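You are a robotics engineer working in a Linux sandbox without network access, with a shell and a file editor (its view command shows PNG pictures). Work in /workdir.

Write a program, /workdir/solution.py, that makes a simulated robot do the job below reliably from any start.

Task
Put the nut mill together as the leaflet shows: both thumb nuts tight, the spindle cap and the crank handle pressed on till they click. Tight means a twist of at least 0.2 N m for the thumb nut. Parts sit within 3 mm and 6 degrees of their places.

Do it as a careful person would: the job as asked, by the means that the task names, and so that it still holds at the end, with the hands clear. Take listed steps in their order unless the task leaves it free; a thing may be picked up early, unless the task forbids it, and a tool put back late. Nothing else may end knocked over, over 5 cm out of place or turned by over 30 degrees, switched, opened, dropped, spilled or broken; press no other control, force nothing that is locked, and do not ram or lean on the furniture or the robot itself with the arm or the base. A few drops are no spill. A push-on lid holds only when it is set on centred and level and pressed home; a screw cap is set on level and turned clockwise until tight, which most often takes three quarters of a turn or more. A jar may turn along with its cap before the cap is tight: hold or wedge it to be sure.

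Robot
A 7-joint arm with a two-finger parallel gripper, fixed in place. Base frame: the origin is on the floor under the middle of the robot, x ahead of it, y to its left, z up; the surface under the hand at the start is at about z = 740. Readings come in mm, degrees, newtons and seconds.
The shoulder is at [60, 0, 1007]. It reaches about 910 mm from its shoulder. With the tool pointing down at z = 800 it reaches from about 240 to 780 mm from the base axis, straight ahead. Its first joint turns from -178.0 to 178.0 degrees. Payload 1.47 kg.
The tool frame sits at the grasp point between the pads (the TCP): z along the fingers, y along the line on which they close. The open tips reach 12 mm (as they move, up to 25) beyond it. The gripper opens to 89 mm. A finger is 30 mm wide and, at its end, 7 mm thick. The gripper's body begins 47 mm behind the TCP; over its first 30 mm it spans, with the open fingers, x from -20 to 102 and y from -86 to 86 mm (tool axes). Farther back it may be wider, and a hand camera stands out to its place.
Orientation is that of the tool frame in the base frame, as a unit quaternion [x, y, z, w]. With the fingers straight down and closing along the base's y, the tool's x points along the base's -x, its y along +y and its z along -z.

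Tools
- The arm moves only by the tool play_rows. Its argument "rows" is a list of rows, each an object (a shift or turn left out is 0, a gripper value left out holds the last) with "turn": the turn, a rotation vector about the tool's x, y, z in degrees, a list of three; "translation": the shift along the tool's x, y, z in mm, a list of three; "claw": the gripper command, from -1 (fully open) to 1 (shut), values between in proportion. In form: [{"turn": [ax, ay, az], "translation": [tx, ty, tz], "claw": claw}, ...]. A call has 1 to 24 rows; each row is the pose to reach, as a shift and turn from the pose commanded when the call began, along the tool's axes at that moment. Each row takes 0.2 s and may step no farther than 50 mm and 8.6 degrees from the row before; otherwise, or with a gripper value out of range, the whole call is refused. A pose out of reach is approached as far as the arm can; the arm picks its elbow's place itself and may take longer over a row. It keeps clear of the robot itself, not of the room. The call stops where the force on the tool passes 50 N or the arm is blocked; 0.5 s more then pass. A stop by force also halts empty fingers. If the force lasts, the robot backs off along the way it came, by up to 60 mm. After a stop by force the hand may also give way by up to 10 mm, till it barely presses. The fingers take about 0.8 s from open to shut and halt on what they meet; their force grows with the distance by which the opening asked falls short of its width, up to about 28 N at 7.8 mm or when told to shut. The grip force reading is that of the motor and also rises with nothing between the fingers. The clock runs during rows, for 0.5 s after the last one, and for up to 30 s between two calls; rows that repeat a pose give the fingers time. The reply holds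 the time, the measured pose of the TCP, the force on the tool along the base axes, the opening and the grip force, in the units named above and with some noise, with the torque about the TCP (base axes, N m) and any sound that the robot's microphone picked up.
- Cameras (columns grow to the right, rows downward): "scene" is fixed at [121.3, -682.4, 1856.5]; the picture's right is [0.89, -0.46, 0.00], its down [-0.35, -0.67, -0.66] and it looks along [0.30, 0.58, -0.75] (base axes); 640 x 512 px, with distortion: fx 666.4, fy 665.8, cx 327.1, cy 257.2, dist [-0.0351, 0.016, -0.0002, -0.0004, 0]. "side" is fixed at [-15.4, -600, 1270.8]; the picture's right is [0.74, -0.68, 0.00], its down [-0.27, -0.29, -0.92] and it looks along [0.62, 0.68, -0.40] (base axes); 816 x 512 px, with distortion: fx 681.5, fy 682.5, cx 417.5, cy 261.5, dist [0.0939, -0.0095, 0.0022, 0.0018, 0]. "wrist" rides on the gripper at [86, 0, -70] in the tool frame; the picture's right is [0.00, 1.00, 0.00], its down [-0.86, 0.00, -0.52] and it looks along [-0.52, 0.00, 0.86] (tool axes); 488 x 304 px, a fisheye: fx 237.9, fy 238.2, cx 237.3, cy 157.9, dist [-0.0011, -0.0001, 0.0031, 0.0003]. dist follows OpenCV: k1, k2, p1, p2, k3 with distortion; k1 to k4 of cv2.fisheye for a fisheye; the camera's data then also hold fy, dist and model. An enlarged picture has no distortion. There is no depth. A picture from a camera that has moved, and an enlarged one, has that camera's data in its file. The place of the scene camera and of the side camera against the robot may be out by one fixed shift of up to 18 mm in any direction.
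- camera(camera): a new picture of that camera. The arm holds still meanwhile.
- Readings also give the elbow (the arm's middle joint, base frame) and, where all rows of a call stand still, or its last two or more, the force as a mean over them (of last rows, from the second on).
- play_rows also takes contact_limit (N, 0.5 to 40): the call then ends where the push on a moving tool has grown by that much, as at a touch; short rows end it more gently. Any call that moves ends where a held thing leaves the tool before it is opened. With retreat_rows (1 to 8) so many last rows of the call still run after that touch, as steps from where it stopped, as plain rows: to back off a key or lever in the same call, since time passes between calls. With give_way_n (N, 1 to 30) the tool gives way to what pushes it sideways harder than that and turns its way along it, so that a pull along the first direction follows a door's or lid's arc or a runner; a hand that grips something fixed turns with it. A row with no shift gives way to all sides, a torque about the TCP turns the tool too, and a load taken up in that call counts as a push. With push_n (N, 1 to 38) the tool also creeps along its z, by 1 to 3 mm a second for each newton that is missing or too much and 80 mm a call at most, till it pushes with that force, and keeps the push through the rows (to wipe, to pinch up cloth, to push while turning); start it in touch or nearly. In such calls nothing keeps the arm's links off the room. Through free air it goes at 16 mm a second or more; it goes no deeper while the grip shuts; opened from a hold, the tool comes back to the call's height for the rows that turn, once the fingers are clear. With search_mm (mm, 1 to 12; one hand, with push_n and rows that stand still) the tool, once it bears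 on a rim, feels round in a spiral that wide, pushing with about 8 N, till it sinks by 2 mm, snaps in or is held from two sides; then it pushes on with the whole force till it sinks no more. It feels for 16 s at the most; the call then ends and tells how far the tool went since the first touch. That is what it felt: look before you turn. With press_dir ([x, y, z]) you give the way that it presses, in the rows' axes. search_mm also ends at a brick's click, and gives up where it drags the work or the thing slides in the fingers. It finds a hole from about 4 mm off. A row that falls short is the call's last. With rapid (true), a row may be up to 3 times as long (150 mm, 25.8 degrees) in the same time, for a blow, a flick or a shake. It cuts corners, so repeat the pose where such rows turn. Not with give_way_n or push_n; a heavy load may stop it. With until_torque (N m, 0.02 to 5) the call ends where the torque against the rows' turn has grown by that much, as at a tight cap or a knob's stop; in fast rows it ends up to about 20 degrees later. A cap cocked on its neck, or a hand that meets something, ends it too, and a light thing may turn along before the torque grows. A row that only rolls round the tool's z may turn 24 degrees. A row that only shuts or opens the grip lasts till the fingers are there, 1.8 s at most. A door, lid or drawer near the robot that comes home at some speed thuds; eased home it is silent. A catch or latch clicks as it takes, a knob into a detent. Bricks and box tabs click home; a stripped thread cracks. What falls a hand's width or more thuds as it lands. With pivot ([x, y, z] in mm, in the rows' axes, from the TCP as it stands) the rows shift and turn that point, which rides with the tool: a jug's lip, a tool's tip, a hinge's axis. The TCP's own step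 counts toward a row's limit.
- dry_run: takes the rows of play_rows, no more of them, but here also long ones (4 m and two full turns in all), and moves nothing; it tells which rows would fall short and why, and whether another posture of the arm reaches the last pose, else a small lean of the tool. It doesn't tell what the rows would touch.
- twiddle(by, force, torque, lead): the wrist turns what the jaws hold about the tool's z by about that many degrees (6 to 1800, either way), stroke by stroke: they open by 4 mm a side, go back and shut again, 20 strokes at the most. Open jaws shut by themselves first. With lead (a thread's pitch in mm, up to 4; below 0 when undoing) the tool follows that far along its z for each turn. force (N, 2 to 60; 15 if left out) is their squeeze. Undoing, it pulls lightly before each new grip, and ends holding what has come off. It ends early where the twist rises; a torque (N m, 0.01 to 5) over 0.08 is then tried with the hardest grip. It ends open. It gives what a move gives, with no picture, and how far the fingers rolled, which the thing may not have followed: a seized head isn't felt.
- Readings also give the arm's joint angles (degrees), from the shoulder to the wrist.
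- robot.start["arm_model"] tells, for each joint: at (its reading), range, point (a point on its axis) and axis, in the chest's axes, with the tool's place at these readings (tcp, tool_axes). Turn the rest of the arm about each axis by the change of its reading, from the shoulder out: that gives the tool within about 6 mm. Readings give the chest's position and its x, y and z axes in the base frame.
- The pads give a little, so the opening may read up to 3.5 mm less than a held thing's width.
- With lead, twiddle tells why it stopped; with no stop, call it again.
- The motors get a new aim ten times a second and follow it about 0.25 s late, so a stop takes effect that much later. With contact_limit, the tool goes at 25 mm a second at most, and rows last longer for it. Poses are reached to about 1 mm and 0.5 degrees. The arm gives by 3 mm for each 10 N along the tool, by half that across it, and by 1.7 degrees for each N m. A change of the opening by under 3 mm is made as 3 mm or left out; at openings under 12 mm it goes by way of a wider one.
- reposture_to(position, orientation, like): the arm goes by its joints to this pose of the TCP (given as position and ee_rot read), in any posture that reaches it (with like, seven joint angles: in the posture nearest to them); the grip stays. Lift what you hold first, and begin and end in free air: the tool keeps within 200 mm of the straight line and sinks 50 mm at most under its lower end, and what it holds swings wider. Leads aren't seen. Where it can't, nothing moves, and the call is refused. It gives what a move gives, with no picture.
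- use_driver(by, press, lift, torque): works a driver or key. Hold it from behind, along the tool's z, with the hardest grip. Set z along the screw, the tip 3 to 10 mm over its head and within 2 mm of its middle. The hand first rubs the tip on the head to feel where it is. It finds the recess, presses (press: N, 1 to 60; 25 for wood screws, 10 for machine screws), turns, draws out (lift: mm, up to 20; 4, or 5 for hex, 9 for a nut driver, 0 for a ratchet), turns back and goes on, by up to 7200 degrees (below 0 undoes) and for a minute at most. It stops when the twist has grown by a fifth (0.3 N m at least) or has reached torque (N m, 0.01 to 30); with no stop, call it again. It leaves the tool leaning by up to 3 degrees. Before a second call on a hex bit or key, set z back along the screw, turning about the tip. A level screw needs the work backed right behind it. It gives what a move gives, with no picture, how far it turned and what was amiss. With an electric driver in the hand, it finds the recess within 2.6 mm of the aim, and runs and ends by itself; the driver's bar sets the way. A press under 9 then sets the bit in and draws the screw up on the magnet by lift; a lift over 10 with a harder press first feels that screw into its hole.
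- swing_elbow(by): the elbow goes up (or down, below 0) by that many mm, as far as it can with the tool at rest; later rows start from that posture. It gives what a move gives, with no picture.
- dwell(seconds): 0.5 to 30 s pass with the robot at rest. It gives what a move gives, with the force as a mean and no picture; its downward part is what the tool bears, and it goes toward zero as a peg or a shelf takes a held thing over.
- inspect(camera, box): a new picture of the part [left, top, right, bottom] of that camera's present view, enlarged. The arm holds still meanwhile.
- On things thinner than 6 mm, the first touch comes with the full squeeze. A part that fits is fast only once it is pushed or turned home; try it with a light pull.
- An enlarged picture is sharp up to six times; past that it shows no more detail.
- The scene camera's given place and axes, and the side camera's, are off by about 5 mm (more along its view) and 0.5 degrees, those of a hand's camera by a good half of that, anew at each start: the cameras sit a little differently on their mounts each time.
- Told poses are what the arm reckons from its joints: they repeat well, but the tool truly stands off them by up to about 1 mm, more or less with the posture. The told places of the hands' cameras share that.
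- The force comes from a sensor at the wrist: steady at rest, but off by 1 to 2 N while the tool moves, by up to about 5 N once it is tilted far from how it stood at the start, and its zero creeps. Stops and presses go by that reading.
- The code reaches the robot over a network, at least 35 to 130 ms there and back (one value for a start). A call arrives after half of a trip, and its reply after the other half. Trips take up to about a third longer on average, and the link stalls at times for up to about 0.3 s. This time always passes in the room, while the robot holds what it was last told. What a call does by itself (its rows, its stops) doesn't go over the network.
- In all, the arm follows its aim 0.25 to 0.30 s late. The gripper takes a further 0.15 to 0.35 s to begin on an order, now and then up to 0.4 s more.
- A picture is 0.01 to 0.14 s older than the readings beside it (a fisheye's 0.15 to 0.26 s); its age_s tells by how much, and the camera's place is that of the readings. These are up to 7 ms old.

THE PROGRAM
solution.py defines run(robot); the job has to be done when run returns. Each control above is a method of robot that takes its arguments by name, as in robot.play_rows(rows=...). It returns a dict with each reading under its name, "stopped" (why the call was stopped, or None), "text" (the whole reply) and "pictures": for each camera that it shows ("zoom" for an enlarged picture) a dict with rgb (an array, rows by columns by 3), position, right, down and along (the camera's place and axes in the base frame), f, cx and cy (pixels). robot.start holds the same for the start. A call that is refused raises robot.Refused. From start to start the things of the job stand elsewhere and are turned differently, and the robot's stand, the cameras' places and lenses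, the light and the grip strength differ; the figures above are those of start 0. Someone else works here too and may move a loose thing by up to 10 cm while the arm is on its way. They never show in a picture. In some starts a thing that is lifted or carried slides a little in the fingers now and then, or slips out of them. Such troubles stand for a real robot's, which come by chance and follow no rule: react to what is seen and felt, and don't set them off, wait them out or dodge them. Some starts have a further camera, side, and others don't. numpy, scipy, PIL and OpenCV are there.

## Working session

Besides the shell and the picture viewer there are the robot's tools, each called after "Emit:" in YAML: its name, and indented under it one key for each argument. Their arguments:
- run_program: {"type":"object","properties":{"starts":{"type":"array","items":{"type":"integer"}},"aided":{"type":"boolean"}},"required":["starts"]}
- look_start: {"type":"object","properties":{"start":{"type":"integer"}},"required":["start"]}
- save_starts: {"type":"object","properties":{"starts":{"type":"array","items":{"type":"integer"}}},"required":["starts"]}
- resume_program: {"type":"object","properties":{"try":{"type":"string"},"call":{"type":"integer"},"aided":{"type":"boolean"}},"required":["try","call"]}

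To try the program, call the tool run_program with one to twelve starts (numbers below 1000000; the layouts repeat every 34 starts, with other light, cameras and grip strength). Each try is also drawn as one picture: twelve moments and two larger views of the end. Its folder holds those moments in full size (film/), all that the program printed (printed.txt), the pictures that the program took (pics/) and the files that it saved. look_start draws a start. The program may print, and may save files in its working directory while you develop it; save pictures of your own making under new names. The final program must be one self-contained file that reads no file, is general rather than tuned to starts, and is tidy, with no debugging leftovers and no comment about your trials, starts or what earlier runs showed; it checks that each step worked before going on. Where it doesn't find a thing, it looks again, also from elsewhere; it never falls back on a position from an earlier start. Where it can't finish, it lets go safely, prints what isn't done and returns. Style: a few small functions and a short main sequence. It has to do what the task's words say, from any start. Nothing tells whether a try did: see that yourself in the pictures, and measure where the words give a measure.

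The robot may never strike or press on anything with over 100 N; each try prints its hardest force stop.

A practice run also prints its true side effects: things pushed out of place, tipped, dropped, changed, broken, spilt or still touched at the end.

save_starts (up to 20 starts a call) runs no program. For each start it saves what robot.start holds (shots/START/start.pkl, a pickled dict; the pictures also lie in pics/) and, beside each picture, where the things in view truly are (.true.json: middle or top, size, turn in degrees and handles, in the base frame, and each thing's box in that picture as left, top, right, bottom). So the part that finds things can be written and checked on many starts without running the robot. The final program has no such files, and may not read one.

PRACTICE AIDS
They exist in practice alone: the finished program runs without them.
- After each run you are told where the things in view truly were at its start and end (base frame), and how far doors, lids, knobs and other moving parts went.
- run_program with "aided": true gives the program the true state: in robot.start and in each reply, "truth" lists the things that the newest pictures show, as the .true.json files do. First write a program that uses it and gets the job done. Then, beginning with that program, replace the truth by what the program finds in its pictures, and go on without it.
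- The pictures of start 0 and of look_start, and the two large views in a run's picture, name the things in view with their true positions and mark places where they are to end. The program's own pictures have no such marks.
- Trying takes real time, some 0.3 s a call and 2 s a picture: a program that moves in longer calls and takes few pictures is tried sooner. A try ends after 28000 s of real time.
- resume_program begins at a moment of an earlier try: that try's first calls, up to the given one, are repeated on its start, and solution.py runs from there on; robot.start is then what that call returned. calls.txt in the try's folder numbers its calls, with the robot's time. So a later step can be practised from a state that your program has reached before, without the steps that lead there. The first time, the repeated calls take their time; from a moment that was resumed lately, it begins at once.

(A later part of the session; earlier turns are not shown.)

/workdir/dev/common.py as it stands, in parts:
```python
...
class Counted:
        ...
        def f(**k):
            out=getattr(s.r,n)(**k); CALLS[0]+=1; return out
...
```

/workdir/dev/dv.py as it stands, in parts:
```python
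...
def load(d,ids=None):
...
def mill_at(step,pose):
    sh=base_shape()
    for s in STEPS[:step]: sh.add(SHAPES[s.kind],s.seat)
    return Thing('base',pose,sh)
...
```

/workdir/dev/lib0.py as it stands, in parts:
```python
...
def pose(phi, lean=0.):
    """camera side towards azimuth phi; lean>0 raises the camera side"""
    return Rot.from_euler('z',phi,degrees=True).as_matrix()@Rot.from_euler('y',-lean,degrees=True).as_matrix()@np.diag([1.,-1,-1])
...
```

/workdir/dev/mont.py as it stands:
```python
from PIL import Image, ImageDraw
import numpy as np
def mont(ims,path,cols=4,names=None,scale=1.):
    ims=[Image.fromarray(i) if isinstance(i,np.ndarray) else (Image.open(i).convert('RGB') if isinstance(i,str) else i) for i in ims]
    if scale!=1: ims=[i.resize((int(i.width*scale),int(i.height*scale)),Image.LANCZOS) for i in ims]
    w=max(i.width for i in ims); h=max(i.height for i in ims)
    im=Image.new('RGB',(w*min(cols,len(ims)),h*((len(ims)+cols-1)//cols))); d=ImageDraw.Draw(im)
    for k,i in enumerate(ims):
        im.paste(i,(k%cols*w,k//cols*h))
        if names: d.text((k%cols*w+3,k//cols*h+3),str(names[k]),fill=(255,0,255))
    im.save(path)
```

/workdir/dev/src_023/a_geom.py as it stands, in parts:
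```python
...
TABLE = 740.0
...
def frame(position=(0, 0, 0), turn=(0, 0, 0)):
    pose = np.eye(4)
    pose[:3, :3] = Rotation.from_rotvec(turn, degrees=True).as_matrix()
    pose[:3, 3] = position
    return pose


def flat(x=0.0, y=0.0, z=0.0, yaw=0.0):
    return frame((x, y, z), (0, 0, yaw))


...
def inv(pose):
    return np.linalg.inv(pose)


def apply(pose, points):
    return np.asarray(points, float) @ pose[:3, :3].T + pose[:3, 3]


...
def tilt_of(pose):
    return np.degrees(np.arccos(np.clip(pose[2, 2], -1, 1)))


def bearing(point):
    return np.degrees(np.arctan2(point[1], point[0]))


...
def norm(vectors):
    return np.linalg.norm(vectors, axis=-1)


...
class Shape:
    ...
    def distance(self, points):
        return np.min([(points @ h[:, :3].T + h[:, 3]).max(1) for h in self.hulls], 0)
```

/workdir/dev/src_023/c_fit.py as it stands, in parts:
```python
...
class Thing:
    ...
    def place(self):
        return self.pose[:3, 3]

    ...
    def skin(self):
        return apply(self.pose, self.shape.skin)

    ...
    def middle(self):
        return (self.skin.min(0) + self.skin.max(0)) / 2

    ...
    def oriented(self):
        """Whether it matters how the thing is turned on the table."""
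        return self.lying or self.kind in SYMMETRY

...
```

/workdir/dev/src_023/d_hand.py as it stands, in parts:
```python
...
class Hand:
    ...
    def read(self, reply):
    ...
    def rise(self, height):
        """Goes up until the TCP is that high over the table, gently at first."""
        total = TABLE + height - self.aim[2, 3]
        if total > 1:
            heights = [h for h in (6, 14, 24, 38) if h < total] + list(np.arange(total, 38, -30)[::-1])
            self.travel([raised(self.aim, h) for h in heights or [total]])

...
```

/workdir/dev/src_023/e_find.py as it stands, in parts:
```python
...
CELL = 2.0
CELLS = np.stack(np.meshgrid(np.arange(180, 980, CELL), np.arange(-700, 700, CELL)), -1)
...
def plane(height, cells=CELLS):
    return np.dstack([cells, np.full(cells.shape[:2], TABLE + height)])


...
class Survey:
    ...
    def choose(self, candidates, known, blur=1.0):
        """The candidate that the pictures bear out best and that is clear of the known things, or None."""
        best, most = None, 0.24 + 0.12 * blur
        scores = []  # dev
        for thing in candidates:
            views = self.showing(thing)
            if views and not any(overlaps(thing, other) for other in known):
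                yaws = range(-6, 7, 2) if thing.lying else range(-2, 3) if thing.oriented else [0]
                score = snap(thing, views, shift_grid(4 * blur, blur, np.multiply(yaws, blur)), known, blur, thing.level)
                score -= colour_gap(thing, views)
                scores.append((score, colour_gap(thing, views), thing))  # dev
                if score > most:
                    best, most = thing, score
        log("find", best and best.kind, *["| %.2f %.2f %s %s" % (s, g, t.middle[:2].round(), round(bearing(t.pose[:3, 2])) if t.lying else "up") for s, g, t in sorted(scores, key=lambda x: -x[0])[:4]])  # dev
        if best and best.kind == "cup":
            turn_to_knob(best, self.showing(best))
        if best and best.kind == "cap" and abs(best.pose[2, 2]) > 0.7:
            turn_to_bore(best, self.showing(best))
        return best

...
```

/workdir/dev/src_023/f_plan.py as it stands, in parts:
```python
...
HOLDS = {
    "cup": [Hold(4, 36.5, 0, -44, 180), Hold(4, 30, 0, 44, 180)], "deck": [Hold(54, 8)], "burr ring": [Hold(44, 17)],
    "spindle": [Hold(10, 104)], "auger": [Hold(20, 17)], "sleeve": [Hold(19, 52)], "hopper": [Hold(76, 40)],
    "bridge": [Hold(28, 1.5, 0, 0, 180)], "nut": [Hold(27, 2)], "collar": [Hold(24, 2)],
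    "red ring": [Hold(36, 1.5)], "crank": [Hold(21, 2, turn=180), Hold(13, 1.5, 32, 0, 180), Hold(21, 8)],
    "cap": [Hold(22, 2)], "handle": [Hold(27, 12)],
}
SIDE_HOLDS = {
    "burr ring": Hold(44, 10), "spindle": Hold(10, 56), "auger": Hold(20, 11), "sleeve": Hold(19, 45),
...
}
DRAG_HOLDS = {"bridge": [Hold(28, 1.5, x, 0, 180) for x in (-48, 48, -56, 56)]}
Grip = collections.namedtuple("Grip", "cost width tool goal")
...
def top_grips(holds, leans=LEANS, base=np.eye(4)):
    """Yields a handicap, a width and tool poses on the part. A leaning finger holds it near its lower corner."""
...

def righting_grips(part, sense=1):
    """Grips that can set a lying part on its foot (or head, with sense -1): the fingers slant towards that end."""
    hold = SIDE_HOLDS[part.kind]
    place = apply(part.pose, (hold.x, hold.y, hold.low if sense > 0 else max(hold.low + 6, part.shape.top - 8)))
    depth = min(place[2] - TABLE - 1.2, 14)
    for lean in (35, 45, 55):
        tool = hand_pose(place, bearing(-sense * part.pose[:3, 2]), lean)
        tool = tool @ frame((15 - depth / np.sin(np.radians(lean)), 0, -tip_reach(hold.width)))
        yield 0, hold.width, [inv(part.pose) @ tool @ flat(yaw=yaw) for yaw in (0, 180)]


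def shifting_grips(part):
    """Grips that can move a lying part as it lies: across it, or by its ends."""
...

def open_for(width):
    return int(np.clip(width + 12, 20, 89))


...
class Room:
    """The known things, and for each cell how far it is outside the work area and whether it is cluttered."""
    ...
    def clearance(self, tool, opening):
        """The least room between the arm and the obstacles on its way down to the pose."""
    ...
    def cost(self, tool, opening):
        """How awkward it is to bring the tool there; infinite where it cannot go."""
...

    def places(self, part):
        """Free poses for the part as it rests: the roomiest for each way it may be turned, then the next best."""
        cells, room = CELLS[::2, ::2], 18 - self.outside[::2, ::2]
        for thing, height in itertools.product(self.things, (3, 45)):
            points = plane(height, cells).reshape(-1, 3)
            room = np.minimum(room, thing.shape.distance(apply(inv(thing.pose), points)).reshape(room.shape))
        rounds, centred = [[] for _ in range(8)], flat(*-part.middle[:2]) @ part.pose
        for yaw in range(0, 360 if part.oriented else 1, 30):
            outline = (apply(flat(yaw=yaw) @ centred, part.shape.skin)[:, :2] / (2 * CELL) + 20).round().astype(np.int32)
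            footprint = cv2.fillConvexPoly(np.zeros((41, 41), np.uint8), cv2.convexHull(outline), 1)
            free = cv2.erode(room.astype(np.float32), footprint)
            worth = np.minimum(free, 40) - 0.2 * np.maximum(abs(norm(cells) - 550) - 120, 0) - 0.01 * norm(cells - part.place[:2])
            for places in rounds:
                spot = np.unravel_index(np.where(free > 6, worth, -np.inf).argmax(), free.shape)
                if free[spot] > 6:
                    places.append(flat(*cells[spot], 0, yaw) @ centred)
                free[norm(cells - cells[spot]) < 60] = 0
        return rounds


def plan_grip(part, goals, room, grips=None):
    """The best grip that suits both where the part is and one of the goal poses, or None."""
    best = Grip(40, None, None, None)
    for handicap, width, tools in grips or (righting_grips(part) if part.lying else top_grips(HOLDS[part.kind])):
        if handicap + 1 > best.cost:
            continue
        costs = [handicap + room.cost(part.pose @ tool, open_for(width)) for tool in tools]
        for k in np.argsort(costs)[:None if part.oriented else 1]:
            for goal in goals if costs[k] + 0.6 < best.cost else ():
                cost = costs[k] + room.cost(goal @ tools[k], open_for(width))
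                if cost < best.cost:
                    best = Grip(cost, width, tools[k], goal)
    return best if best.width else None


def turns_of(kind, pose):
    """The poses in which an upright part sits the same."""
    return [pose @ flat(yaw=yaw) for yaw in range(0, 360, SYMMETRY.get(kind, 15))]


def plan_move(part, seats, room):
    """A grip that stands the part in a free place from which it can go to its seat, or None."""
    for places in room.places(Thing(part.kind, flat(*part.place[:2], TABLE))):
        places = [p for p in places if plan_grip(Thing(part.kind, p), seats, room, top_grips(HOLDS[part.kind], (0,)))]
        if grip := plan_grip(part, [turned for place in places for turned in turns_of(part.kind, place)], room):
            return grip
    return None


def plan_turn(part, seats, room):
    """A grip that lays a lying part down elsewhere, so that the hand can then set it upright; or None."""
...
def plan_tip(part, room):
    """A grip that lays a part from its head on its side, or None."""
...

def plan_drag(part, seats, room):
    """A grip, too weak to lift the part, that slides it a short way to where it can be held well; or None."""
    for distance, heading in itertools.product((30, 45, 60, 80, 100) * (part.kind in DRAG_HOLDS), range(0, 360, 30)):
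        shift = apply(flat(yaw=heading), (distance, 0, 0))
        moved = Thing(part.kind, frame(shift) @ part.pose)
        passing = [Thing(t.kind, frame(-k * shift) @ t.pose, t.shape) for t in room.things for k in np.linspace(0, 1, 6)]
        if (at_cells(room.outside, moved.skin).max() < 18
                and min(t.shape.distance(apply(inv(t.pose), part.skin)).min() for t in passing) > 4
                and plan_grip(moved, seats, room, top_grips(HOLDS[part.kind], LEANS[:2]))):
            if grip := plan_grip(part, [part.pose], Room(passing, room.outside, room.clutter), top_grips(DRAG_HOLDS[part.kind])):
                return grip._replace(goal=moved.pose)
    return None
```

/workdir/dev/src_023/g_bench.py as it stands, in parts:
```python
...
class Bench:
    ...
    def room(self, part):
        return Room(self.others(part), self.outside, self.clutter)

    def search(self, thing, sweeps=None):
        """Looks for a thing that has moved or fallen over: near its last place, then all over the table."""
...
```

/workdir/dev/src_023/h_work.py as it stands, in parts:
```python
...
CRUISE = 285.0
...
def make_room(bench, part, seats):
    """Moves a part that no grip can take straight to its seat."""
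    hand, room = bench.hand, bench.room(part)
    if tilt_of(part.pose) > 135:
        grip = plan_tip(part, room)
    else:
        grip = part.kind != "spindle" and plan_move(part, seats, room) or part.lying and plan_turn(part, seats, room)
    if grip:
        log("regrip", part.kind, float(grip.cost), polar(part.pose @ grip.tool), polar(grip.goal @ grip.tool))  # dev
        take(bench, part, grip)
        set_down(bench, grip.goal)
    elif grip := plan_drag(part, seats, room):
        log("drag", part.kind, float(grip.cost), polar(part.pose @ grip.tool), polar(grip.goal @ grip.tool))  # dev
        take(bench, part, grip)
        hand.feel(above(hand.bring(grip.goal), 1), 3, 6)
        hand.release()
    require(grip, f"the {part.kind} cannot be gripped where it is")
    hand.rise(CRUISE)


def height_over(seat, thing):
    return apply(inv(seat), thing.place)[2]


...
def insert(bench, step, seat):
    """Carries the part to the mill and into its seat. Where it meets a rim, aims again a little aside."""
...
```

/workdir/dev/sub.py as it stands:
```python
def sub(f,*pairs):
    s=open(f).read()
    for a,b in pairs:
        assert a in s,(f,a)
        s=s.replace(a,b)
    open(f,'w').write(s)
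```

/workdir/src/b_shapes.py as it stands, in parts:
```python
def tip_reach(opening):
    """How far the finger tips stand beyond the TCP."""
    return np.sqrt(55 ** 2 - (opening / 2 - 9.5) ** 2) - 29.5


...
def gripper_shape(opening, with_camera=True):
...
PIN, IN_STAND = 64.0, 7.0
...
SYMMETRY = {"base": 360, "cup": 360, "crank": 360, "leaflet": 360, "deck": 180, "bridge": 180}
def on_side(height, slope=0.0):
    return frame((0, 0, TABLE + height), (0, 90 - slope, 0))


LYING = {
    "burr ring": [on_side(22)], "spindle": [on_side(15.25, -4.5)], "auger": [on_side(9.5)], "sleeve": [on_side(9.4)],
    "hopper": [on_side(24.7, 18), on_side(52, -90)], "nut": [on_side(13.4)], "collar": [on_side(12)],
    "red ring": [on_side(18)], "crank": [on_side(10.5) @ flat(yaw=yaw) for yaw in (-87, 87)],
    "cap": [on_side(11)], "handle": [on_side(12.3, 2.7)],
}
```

View /tmp/a.png

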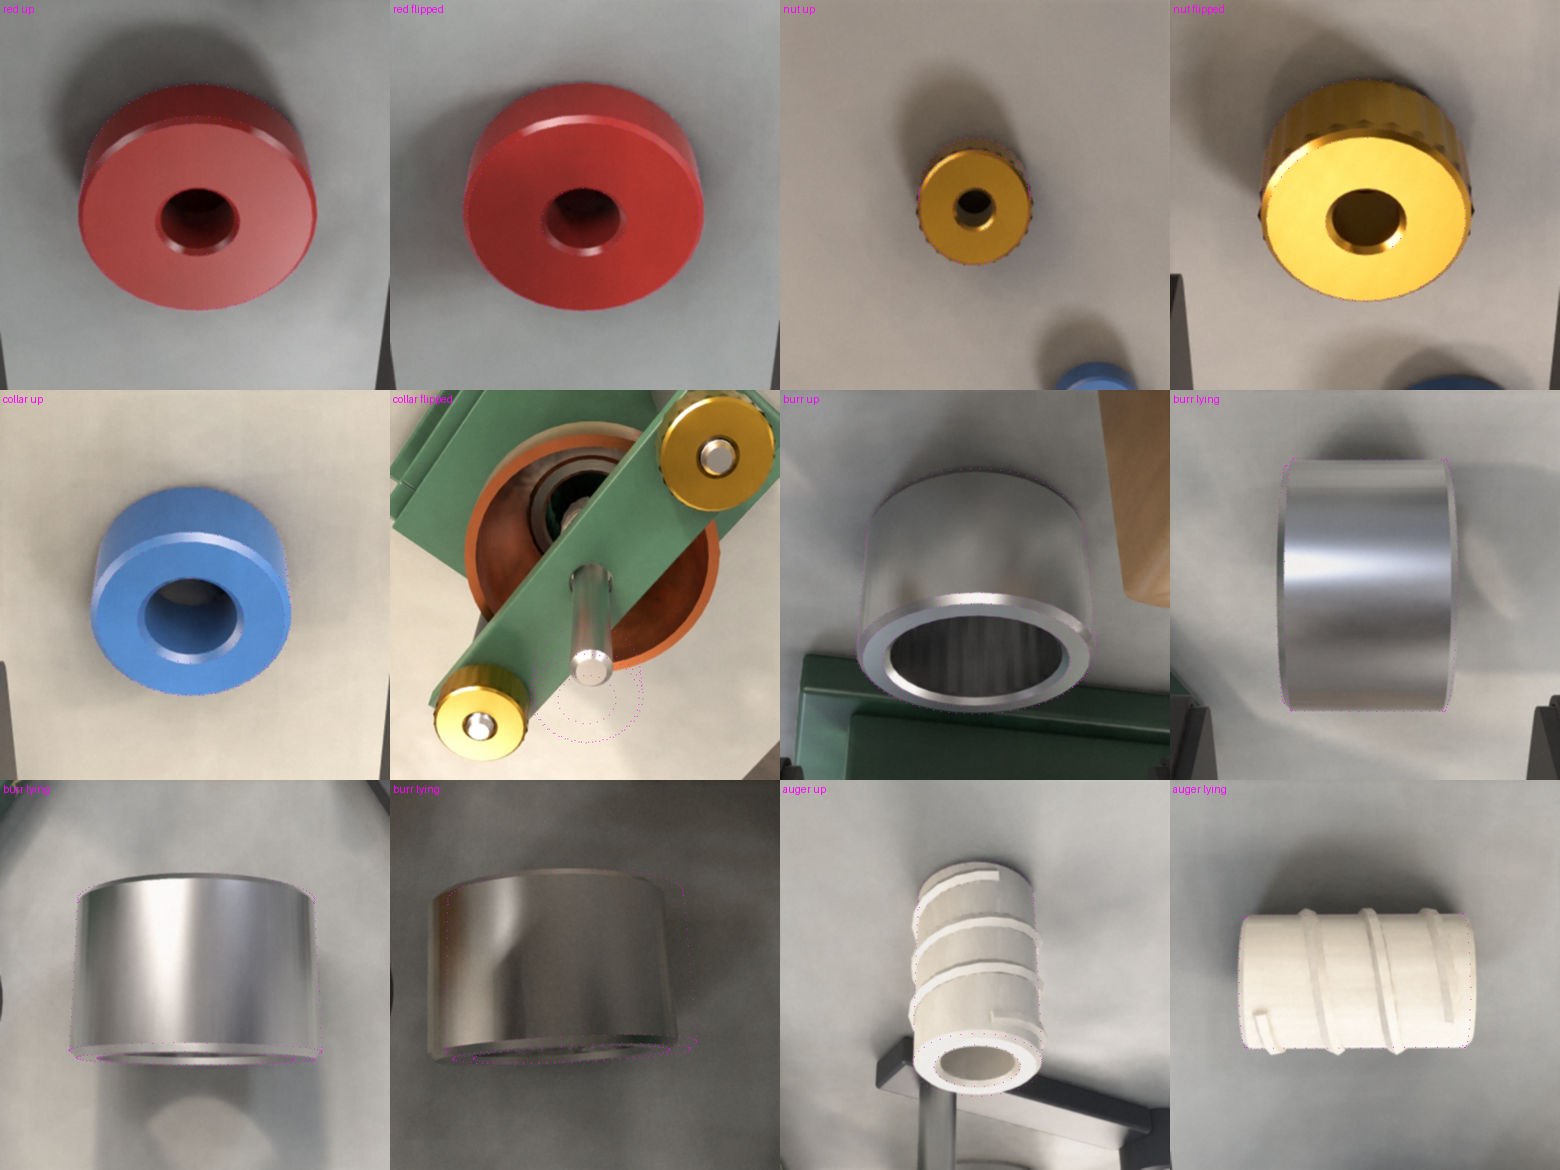

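```bash
cd /workdir; cat >> dev/dv.py <<'E'
def scene(d,k):
    _,k,hd,ts,pts,rest=pickle.load(open(f'{d}/state{k:02d}.pkl','rb')); T=[mill_at(k,p) if sd else Thing(kind,p) for kind,p,sd in ts]
    return T,rest['outside'],rest['clutter']
def draw(T,extra=(),clutter=None,s=0.9):
    im=np.full((int(1100*s),int(800*s),3),255,np.uint8); px=lambda p:np.c_[(p[:,0]-180)*s,(550-p[:,1])*s].astype(np.int32)
    if clutter is not None:
        for u,v in px(CELLS[clutter>0]): 
            if 0<=v<len(im) and 0<=u<im.shape[1]: im[v,u]=(255,150,150)
    for t in T:
        cv2.polylines(im,[cv2.convexHull(px(t.skin))],True,(0,0,0)); cv2.putText(im,t.kind,tuple(map(int,px(t.middle[None])[0])),0,.35,(0,0,200))
    for t in extra: cv2.polylines(im,[cv2.convexHull(px(t.skin))],True,(255,0,0))
    return im
E
cat > dev/t_x.py <<'E'
from dv import *
import time
ims=[]
for d,k,kind in (('runs/023_start39',13,'crank'),('runs/023_start44',7,'hopper')):
    T,outside,clutter=scene(d,k); F=pickle.load(open(d+'/finds.pkl','rb'))
    part=next(t for t in T if t.kind==kind); T.remove(part); part.pose=F[-1][5]; room=Room(T,outside,clutter)
    print([ (f[5][:3,3].round(),round(f[5][2,1])) for f in F if f[1]==kind and f[5] is not None])
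    P=room.places(part if kind=='crank' else Thing(kind,flat(*part.place[:2])@LYING[kind][0])); print([len(p) for p in P])
    ims.append(draw(T,[part]+[Thing(kind,p) for p in P[0]],clutter))
    if kind=='crank':
        for name,G in (('shift',shifting_grips(part)),('right',righting_grips(part))):
            for h,w,tools in G: print(name,h,w,[(round(room.cost(part.pose@t,open_for(w)),1),round(room.clearance(part.pose@t,open_for(w)))) for t in tools])
        for p in P[0]:
            u=Thing(kind,p); print(u.middle.round(),round(bearing(p[:3,2])),[round(room.cost(p@t,20),1) for h,w,tools in righting_grips(u) for t in tools])
    else:
        for p in P[0]:
            u=Thing(kind,p); G=[t for h,w,tools in righting_grips(u,-1) for t in tools]
            print(u.middle.round(),round(bearing(p[:3,2])),[round(room.cost(p@t,88),1) for t in G])
        print([(round(min(room.cost(q@t,88) for q in turns_of(kind,part.pose)),1),round(tilt_of(part.pose@t)),apply(part.pose@t,gripper_shape(88).skin)[:,2].min().round()) for t in G])
mont(ims,'/tmp/a.png',cols=2)
E
python3 dev/t_x.py
```

```text
[(array([ 532., -163.,  750.]), -1), (array([ 532., -164.,  750.]), -1), (array([ 532., -162.,  750.]), -1), (array([ 531., -162.,  750.]), -1), (array([ 531., -166.,  750.]), -1), (array([ 532., -164.,  750.]), -1), (array([ 532., -165.,  750.]), -1), (array([ 531., -165.,  750.]), -1)]
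[12, 12, 12, 12, 12, 12, 12, 12]
shift 0.0 8 [(inf, -7), (inf, -7)]
shift 2.0 8 [(inf, -8), (inf, -6)]
shift 3.75 8 [(inf, -8), (inf, -6)]
shift 5.5 8 [(inf, -6), (inf, -7)]
shift 7.5 8 [(inf, -7), (inf, -8)]
shift 9.5 8 [(inf, -6), (inf, -8)]
shift 3.0 8 [(inf, -9), (inf, -9)]
shift 5.0 8 [(inf, -8), (inf, -6)]
shift 6.75 8 [(inf, -6), (inf, -6)]
shift 8.5 8 [(inf, -6), (inf, -7)]
shift 10.5 8 [(inf, -7), (inf, -9)]
shift 12.5 8 [(inf, -6), (inf, -7)]
shift 4.242640687119286 8 [(inf, -7), (inf, -7)]
shift 6.242640687119286 8 [(inf, -7), (inf, -6)]
shift 7.992640687119286 8 [(inf, -8), (inf, -6)]
shift 9.742640687119286 8 [(inf, -8), (inf, -7)]
shift 11.742640687119286 8 [(inf, -7), (inf, -7)]
shift 13.742640687119286 8 [(inf, -7), (inf, -8)]
right 0 8 [(inf, -7), (inf, -7)]
right 0 8 [(inf, -5), (inf, -5)]
right 0 8 [(inf, -1), (inf, -1)]
[660. -32. 750.] 176 [inf, inf, inf, inf, inf, inf]
[671. -24. 750.] -154 [inf, inf, inf, inf, inf, inf]
[446. 150. 750.] -124 [np.float64(0.9), inf, inf, inf, inf, inf]
[440. 132. 750.] -94 [np.float64(1.5), np.float64(3.5), np.float64(1.5), inf, np.float64(1.8), inf]
[428. 135. 750.] -64 [inf, inf, inf, inf, inf, inf]
[410. 118. 750.] -34 [inf, inf, inf, inf, inf, inf]
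[668. -28. 750.] -4 [inf, inf, inf, inf, inf, inf]
[673. -28. 751.] 26 [inf, inf, inf, inf, inf, inf]
[446. 150. 750.] 56 [np.float64(1.6), inf, np.float64(1.5), inf, inf, inf]
[444. 136. 750.] 86 [np.float64(1.3), inf, np.float64(1.3), inf, inf, inf]
[432. 137. 750.] 116 [inf, inf, inf, inf, inf, inf]
[670. -30. 750.] 146 [inf, inf, inf, inf, inf, inf]
[(array([662., -20., 792.]), 0), (array([662., -20., 792.]), 0), (array([662., -20., 792.]), 0), (array([662., -20., 792.]), 0), (array([662., -20., 792.]), 0), (array([662., -20., 792.]), 0), (array([661., -20., 792.]), 0), (array([661., -20., 792.]), 0)]
[12, 12, 12, 12, 12, 12, 12, 12]
[608. 276. 778.] 0 [np.float64(1.9), inf, np.float64(2.8), inf, np.float64(4.6), inf]
[614. 272. 778.] 30 [inf, inf, inf, inf, inf, inf]
[608. 270. 778.] 60 [inf, inf, inf, inf, inf, inf]
[600. 268. 778.] 90 [inf, inf, inf, inf, inf, inf]
[600. 270. 778.] 120 [np.float64(2.3), np.float64(4.0), np.float64(3.8), np.float64(6.0), inf, inf]
[594. 272. 778.] 150 [np.float64(3.1), inf, inf, inf, inf, inf]
[612. 268. 778.] 180 [inf, inf, inf, inf, inf, inf]
[606. 272. 778.] -150 [inf, inf, inf, inf, inf, inf]
[588. 270. 778.] -120 [inf, inf, inf, inf, inf, inf]
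[600. 268. 778.] -90 [np.float64(1.3), inf, inf, inf, inf, inf]
[616. 270. 778.] -60 [np.float64(1.2), inf, inf, inf, inf, inf]
[606. 272. 778.] -30 [np.float64(1.0), np.float64(3.2), np.float64(1.0), np.float64(3.7), inf, inf]
[(inf, 107, np.float64(675.0)), (inf, 107, np.float64(731.0)), (inf, 117, np.float64(690.0)), (inf, 117, np.float64(740.0)), (inf, 127, np.float64(710.0)), (np.float64(2.2), 127, np.float64(739.0))]
```

View /tmp/a.png

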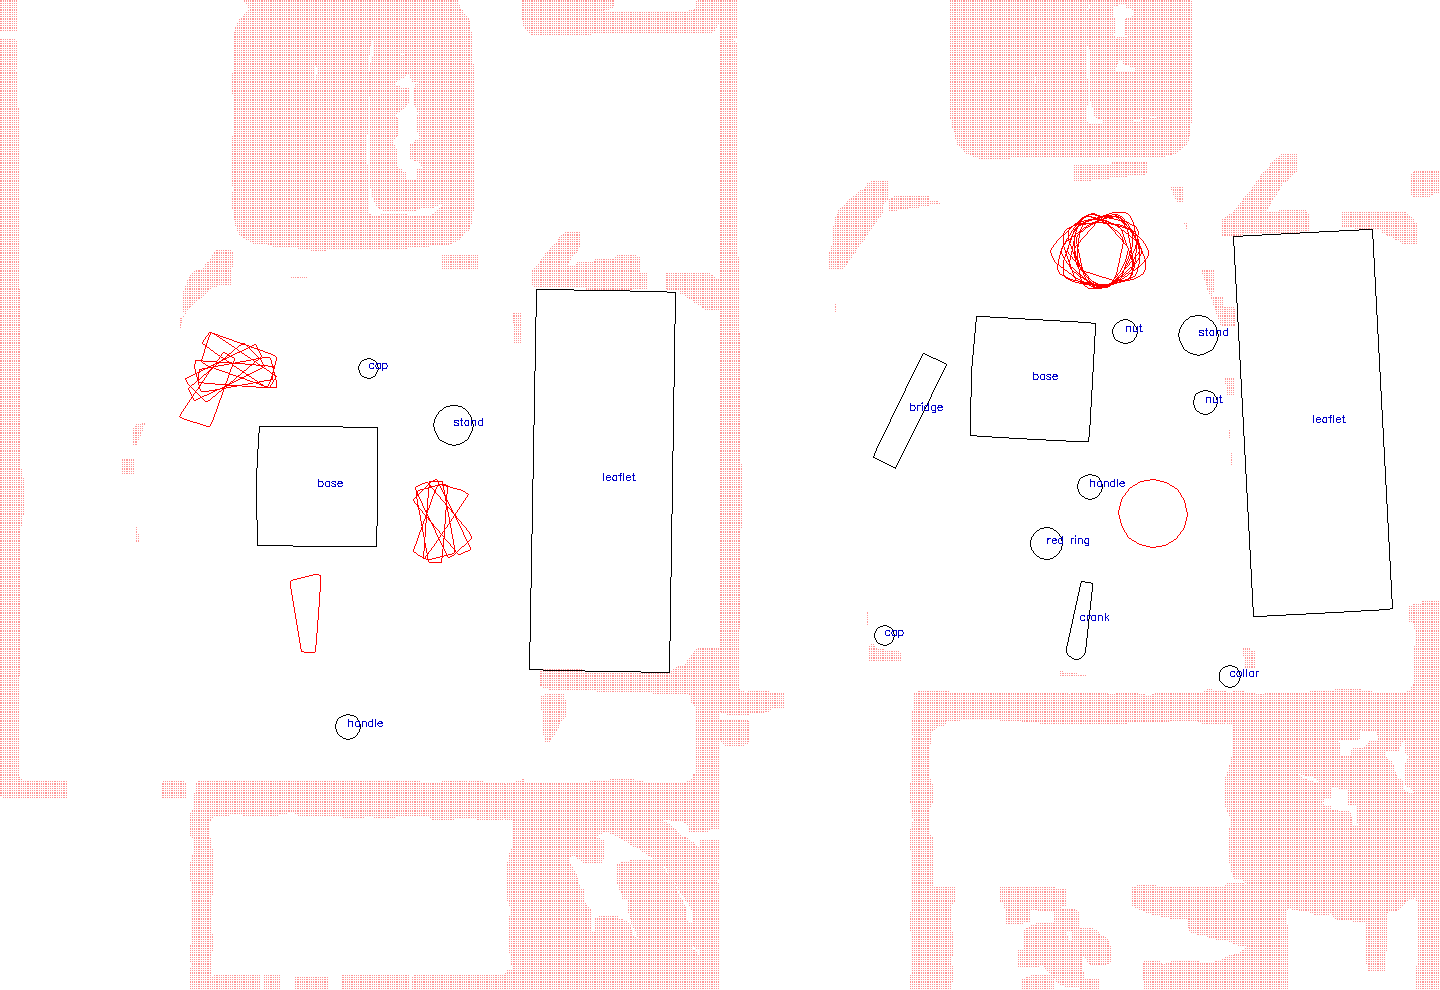

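```bash
cd /workdir; python3 - <<'E'
import re
s=open('src/f_plan.py').read()
a=s.index('SIDE_HOLDS = {'); b=s.index('DRAG_HOLDS')
s=s[:a]+s[b:]
a=s.index('def righting_grips'); b=s.index('def open_for')
s=s[:a]+'''def across(width, *heights):
    return [(width, frame((0, 0, z))) for z in heights]


def endwise(length, x=0):
    return [(length, frame((x, 0, length / 2), (90, 0, 0)))]


# Where a fallen part can be pinched: its width there, and a frame whose y is the line on which the fingers close.
PINCHES = {
    "burr ring": across(44, 15) + endwise(28), "spindle": across(10, 62, 80, 104), "auger": across(20, 17) + endwise(32),
    "sleeve": across(19, 45, 62, 25) + endwise(74), "hopper": across(76, 44) + across(52, 9),
    "nut": across(27, 8) + endwise(14), "collar": across(24, 7) + endwise(12), "red ring": across(36, 6) + endwise(11),
    "crank": endwise(7, 32) + [(8, frame((PIN, 0, 21), (0, 0, 90)))] + endwise(15),
    "cap": across(22, 7.5) + endwise(18), "handle": across(27, 20) + endwise(43),
}


def side_grips(part, rest):
    """Like top_grips, for a fallen part that is to be put into the rest pose. It may be let go a little above that."""
    poses = part.pose, rest
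    for (rank, (width, pinch)), pitch, flip in itertools.product(enumerate(PINCHES[part.kind]), range(5, 360, 10), (0, 180)):
        turned, options = pinch @ frame(turn=(0, pitch, 0)) @ flat(yaw=flip), []
        if all(tilt_of(pose @ turned) > 121 and abs((pose @ turned)[2, 1]) < 0.1 for pose in poses):
            for depth, aside in itertools.product((10, 7, 4.5, 2.5), np.linspace(-10, 10, 9)):
                tool = turned @ frame((aside, 0, depth - tip_reach(width)))
                now, then = (apply(pose @ tool, [(x, 0, tip_reach(width)) for x in (-15, 15)])[:, 2].min() - TABLE for pose in poses)
                if now > 1.2 and then > -8:
                    options.append((rank - depth / 3 + aside ** 2 / 40 + max(0, 1 - then) / 3 + 3.4, tool))
        for handicap, tool in sorted(options, key=lambda option: option[0]):
            if straddles(part.shape, tool, width, poses):
                yield handicap + (180 - tilt_of(part.pose @ tool)) / 20, width, [tool]
                break


def straddles(shape, tool, width, poses):
    """Whether the open fingers can come down over the shape in those poses, and shut without meeting it elsewhere."""
    local = apply(inv(tool), shape.skin)
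    passing = np.concatenate([local - rise * (pose @ tool)[2, :3] for pose in poses for rise in (0, 12, 25, 45)])
    return gripper_shape(width + 2).distance(local).min() > 0 and gripper_shape(open_for(width)).distance(passing).min() > 2


'''+s[b:]
a=s.index('    def places'); b=s.index('def plan_grip')
s=s[:a]+'''    @functools.cached_property
    def free(self):
        """For every other cell, how far it is from the nearest thing or the edge of the work area."""
        free = 18 - self.outside[::2, ::2]
        for thing, height in itertools.product(self.things, (3, 45)):
            points = plane(height, CELLS[::2, ::2]).reshape(-1, 3)
            free = np.minimum(free, thing.shape.distance(apply(inv(thing.pose), points)).reshape(free.shape))
        return free.astype(np.float32)

    def places(self, kind, rest):
        """Free poses for a part in the rest pose: the roomiest for each way it may be turned, then the next best."""
        cells, rounds = CELLS[::2, ::2], [[] for _ in range(8)]
        for yaw in range(0, 360, 30):
            part = Thing(kind, flat(yaw=yaw) @ rest)
            outline = ((part.skin - part.middle)[:, :2] / (2 * CELL) + 20).round().astype(np.int32)
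            free = cv2.erode(self.free, cv2.fillConvexPoly(np.zeros((41, 41), np.uint8), cv2.convexHull(outline), 1))
            worth = np.minimum(free, 40) + free / 50 - 0.2 * np.maximum(abs(norm(cells) - 550) - 120, 0)
            for places in rounds:
                spot = np.unravel_index(np.where(free > 6, worth, -np.inf).argmax(), free.shape)
                if free[spot] > 6:
                    places.append(flat(*cells[spot] - part.middle[:2]) @ part.pose)
                free[norm(cells - cells[spot]) < 60] = 0
        return rounds


'''+s[b:]
s=s.replace('grips or (righting_grips(part) if part.lying else top_grips(HOLDS[part.kind])):','grips or (side_grips(part, flat(z=TABLE)) if part.lying else top_grips(HOLDS[part.kind])):')
a=s.index('def plan_move'); b=s.index('def plan_drag')
s=s[:a]+'''def plan_move(part, rest, room, good):
    """A grip that puts the part into the rest pose at a free place that is good, or None."""
    holds = []
    for handicap, width, tools in side_grips(part, rest) if part.lying else top_grips(HOLDS[part.kind]):
        spins = [np.eye(4)] if part.oriented else turns_of(part.kind, np.eye(4))
        for tool in tools if part.oriented else tools[:1]:
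            costs = [handicap + room.cost(part.pose @ spin @ tool, open_for(width)) for spin in spins]
            if min(costs) < 40:
                holds.append((min(costs), width, tool, spins[np.argmin(costs)]))
    holds = sorted(holds, key=lambda hold: hold[0])[:8]
    for places in room.places(part.kind, rest) if holds else ():
        grips = [min((Grip(cost + room.cost(place @ tool, open_for(width)), width, spin @ tool, place @ inv(spin))
                      for cost, width, tool, spin in holds), key=lambda grip: grip.cost) for place in places]
        for grip, place in sorted(zip(grips, places), key=lambda option: option[0].cost):
            if grip.cost < 40 and good(Thing(part.kind, place)):
                return grip
    return None


def plan_righting(part, seats, room):
    """The next grip on the part's way from its head to its side, its foot and its seat; or None."""
    if tilt_of(part.pose) > 135:
        return plan_move(part, on_side(part.shape.skin[:, 0].max()), room, bool)
    if part.kind == "spindle":
        return plan_grip(part, seats, room)
    return plan_move(part, flat(z=TABLE), room, lambda moved: plan_grip(moved, seats, room, top_grips(HOLDS[part.kind], (0,))))


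'''+s[b:]
open('src/f_plan.py','w').write(s)
import sys; sys.path.insert(0,'dev')
from sub import sub
sub('src/c_fit.py',("return self.lying or self.kind in SYMMETRY","return abs(self.pose[2, 2]) < 0.7 or self.kind in SYMMETRY"))
sub('src/h_work.py',('''    if tilt_of(part.pose) > 135:
        grip = plan_tip(part, room)
    else:
        grip = part.kind != "spindle" and plan_move(part, seats, room) or part.lying and plan_turn(part, seats, room)
''','''    grip = plan_righting(part, seats, room)
    if not grip and part.lying:
        grip = plan_move(part, part.pose, room, lambda moved: plan_righting(moved, seats, room))
'''),
('''    hand.rise(CRUISE)


def height_over''','''    hand.rise(CRUISE)
    if part.lying:
        bench.search(part)


def height_over'''))
sub('src/e_find.py',("yaws = range(-6, 7, 2) if thing.lying else range(-2, 3) if thing.oriented else [0]","yaws = [0] if not thing.oriented else range(-6, 7, 2) if thing.lying else range(-2, 3)"))
E
cat dev/t_lie.py
```

```text
from dv import *
import time,collections
rng=np.random.default_rng(int(sys.argv[1])); R=collections.defaultdict(list)
for n in map(int,sys.argv[2:]):
    T,area,_=state(f'runs/017_start{n}/state00.pkl')
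    for t in list(T):
        if t.kind=='stand': T.append(Thing('spindle',above(t.pose,IN_STAND)))
    mill=T[0]; mill.shape=base_shape(); out=[]; t0=time.time()
    outside=(CELLS@area.equations[:,:2].T+area.equations[:,2]).max(-1); clutter=((CELLS[...,1]>area.points[:,1].max()+15)|(CELLS[...,1]<area.points[:,1].min()-15))*1.
    for s in STEPS:
        part=next(t for t in T if t.kind==s.kind); others=[t for t in T if t is not part]
        seats=turns_of(s.kind,mill.pose@s.seat@flat(z=s.short)); room=Room(others,outside,clutter)
        for rep in range({'sleeve':2,'spindle':3}.get(s.kind,1) if s.kind in LYING else 0):
            while True:
                p=Thing(s.kind,flat(yaw=rng.uniform(0,360))@LYING[s.kind][rng.integers(len(LYING[s.kind]))]); p.pose=flat(*(part.place[:2]+rng.normal(0,45,2)-p.middle[:2]))@p.pose
                if min(t.shape.distance(apply(inv(t.pose),p.skin)).min() for t in others)>0 and at_cells(outside,p.middle)[0]<15 and not any(overlaps(p,t) for t in others): break
            t1=time.time(); g=plan_grip(p,seats,room) if s.kind=='spindle' else plan_move(p,seats,room); how='D'
            if not g: g=plan_turn(p,seats,room); how='T' if g else 'X'
            near=min(others,key=lambda t:t.shape.distance(apply(inv(t.pose),p.skin)).min())
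            R[s.kind].append(how); out.append('%s %s%s %.0fs'%(s.kind[:4],how,'%.0f'%g.cost if g else '(%s %.0f)'%(near.kind,near.shape.distance(apply(inv(near.pose),p.skin)).min()),time.time()-t1))
        T.remove(part); mill.shape.add(part.shape,s.seat)
    print(n,', '.join(out),flush=True)
print({k:''.join(sorted(v)) for k,v in R.items()})
```

```bash
cd /workdir; ls; wc -l src/*.py dev/*.py; cat dev/build.sh dev/release.sh dev/lint.sh
```

```text
dev
pics
runs
shots
solution.py
src
start0
   184 src/a_geom.py
   114 src/b_shapes.py
   188 src/c_fit.py
   159 src/d_hand.py
   184 src/e_find.py
   218 src/f_plan.py
   199 src/g_bench.py
   229 src/h_work.py
    12 src/z_main.py
    55 dev/common.py
    99 dev/dv.py
    33 dev/lay_data.py
    47 dev/lib0.py
    17 dev/m_dry.py
    84 dev/m_exp1.py
    91 dev/m_exp2.py
    11 dev/m_full.py
    12 dev/m_grip.py
    56 dev/m_lay.py
    12 dev/m_survey.py
    11 dev/m_tip.py
    23 dev/meas0.py
    31 dev/meas1.py
    27 dev/meas2.py
    12 dev/meas3.py
    30 dev/meas4.py
    27 dev/meas5.py
    11 dev/mont.py
     6 dev/sub.py
    11 dev/t_cal.py
    10 dev/t_crops.py
    18 dev/t_find.py
    16 dev/t_hand.py
    23 dev/t_lie.py
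    19 dev/t_plan.py
    24 dev/t_slide.py
    10 dev/t_stat.py
    20 dev/t_x.py
    33 dev/t_y.py
  2366 total
#!/bin/bash
# build.sh main.py -> solution.py
cd /workdir; cat src/[a-y]_*.py "$@" > solution.py
#!/bin/bash
cd /workdir; cat src/[a-z]_*.py | grep -v '# dev$' > solution.py; bash dev/lint.sh; wc solution.py
python3 - <<'F'
import ast,builtins
t=ast.parse(open('/workdir/solution.py').read())
d=set(dir(builtins))
for n in ast.walk(t):
    if isinstance(n,(ast.FunctionDef,ast.ClassDef)): d.add(n.name)
    elif isinstance(n,ast.arg): d.add(n.arg)
    elif isinstance(n,ast.Name) and isinstance(n.ctx,ast.Store): d.add(n.id)
    elif isinstance(n,ast.alias): d.add((n.asname or n.name).split('.')[0])
    elif isinstance(n,ast.ExceptHandler) and n.name: d.add(n.name)
print('undefined:',{n.id for n in ast.walk(t) if isinstance(n,ast.Name) and n.id not in d})
F
```

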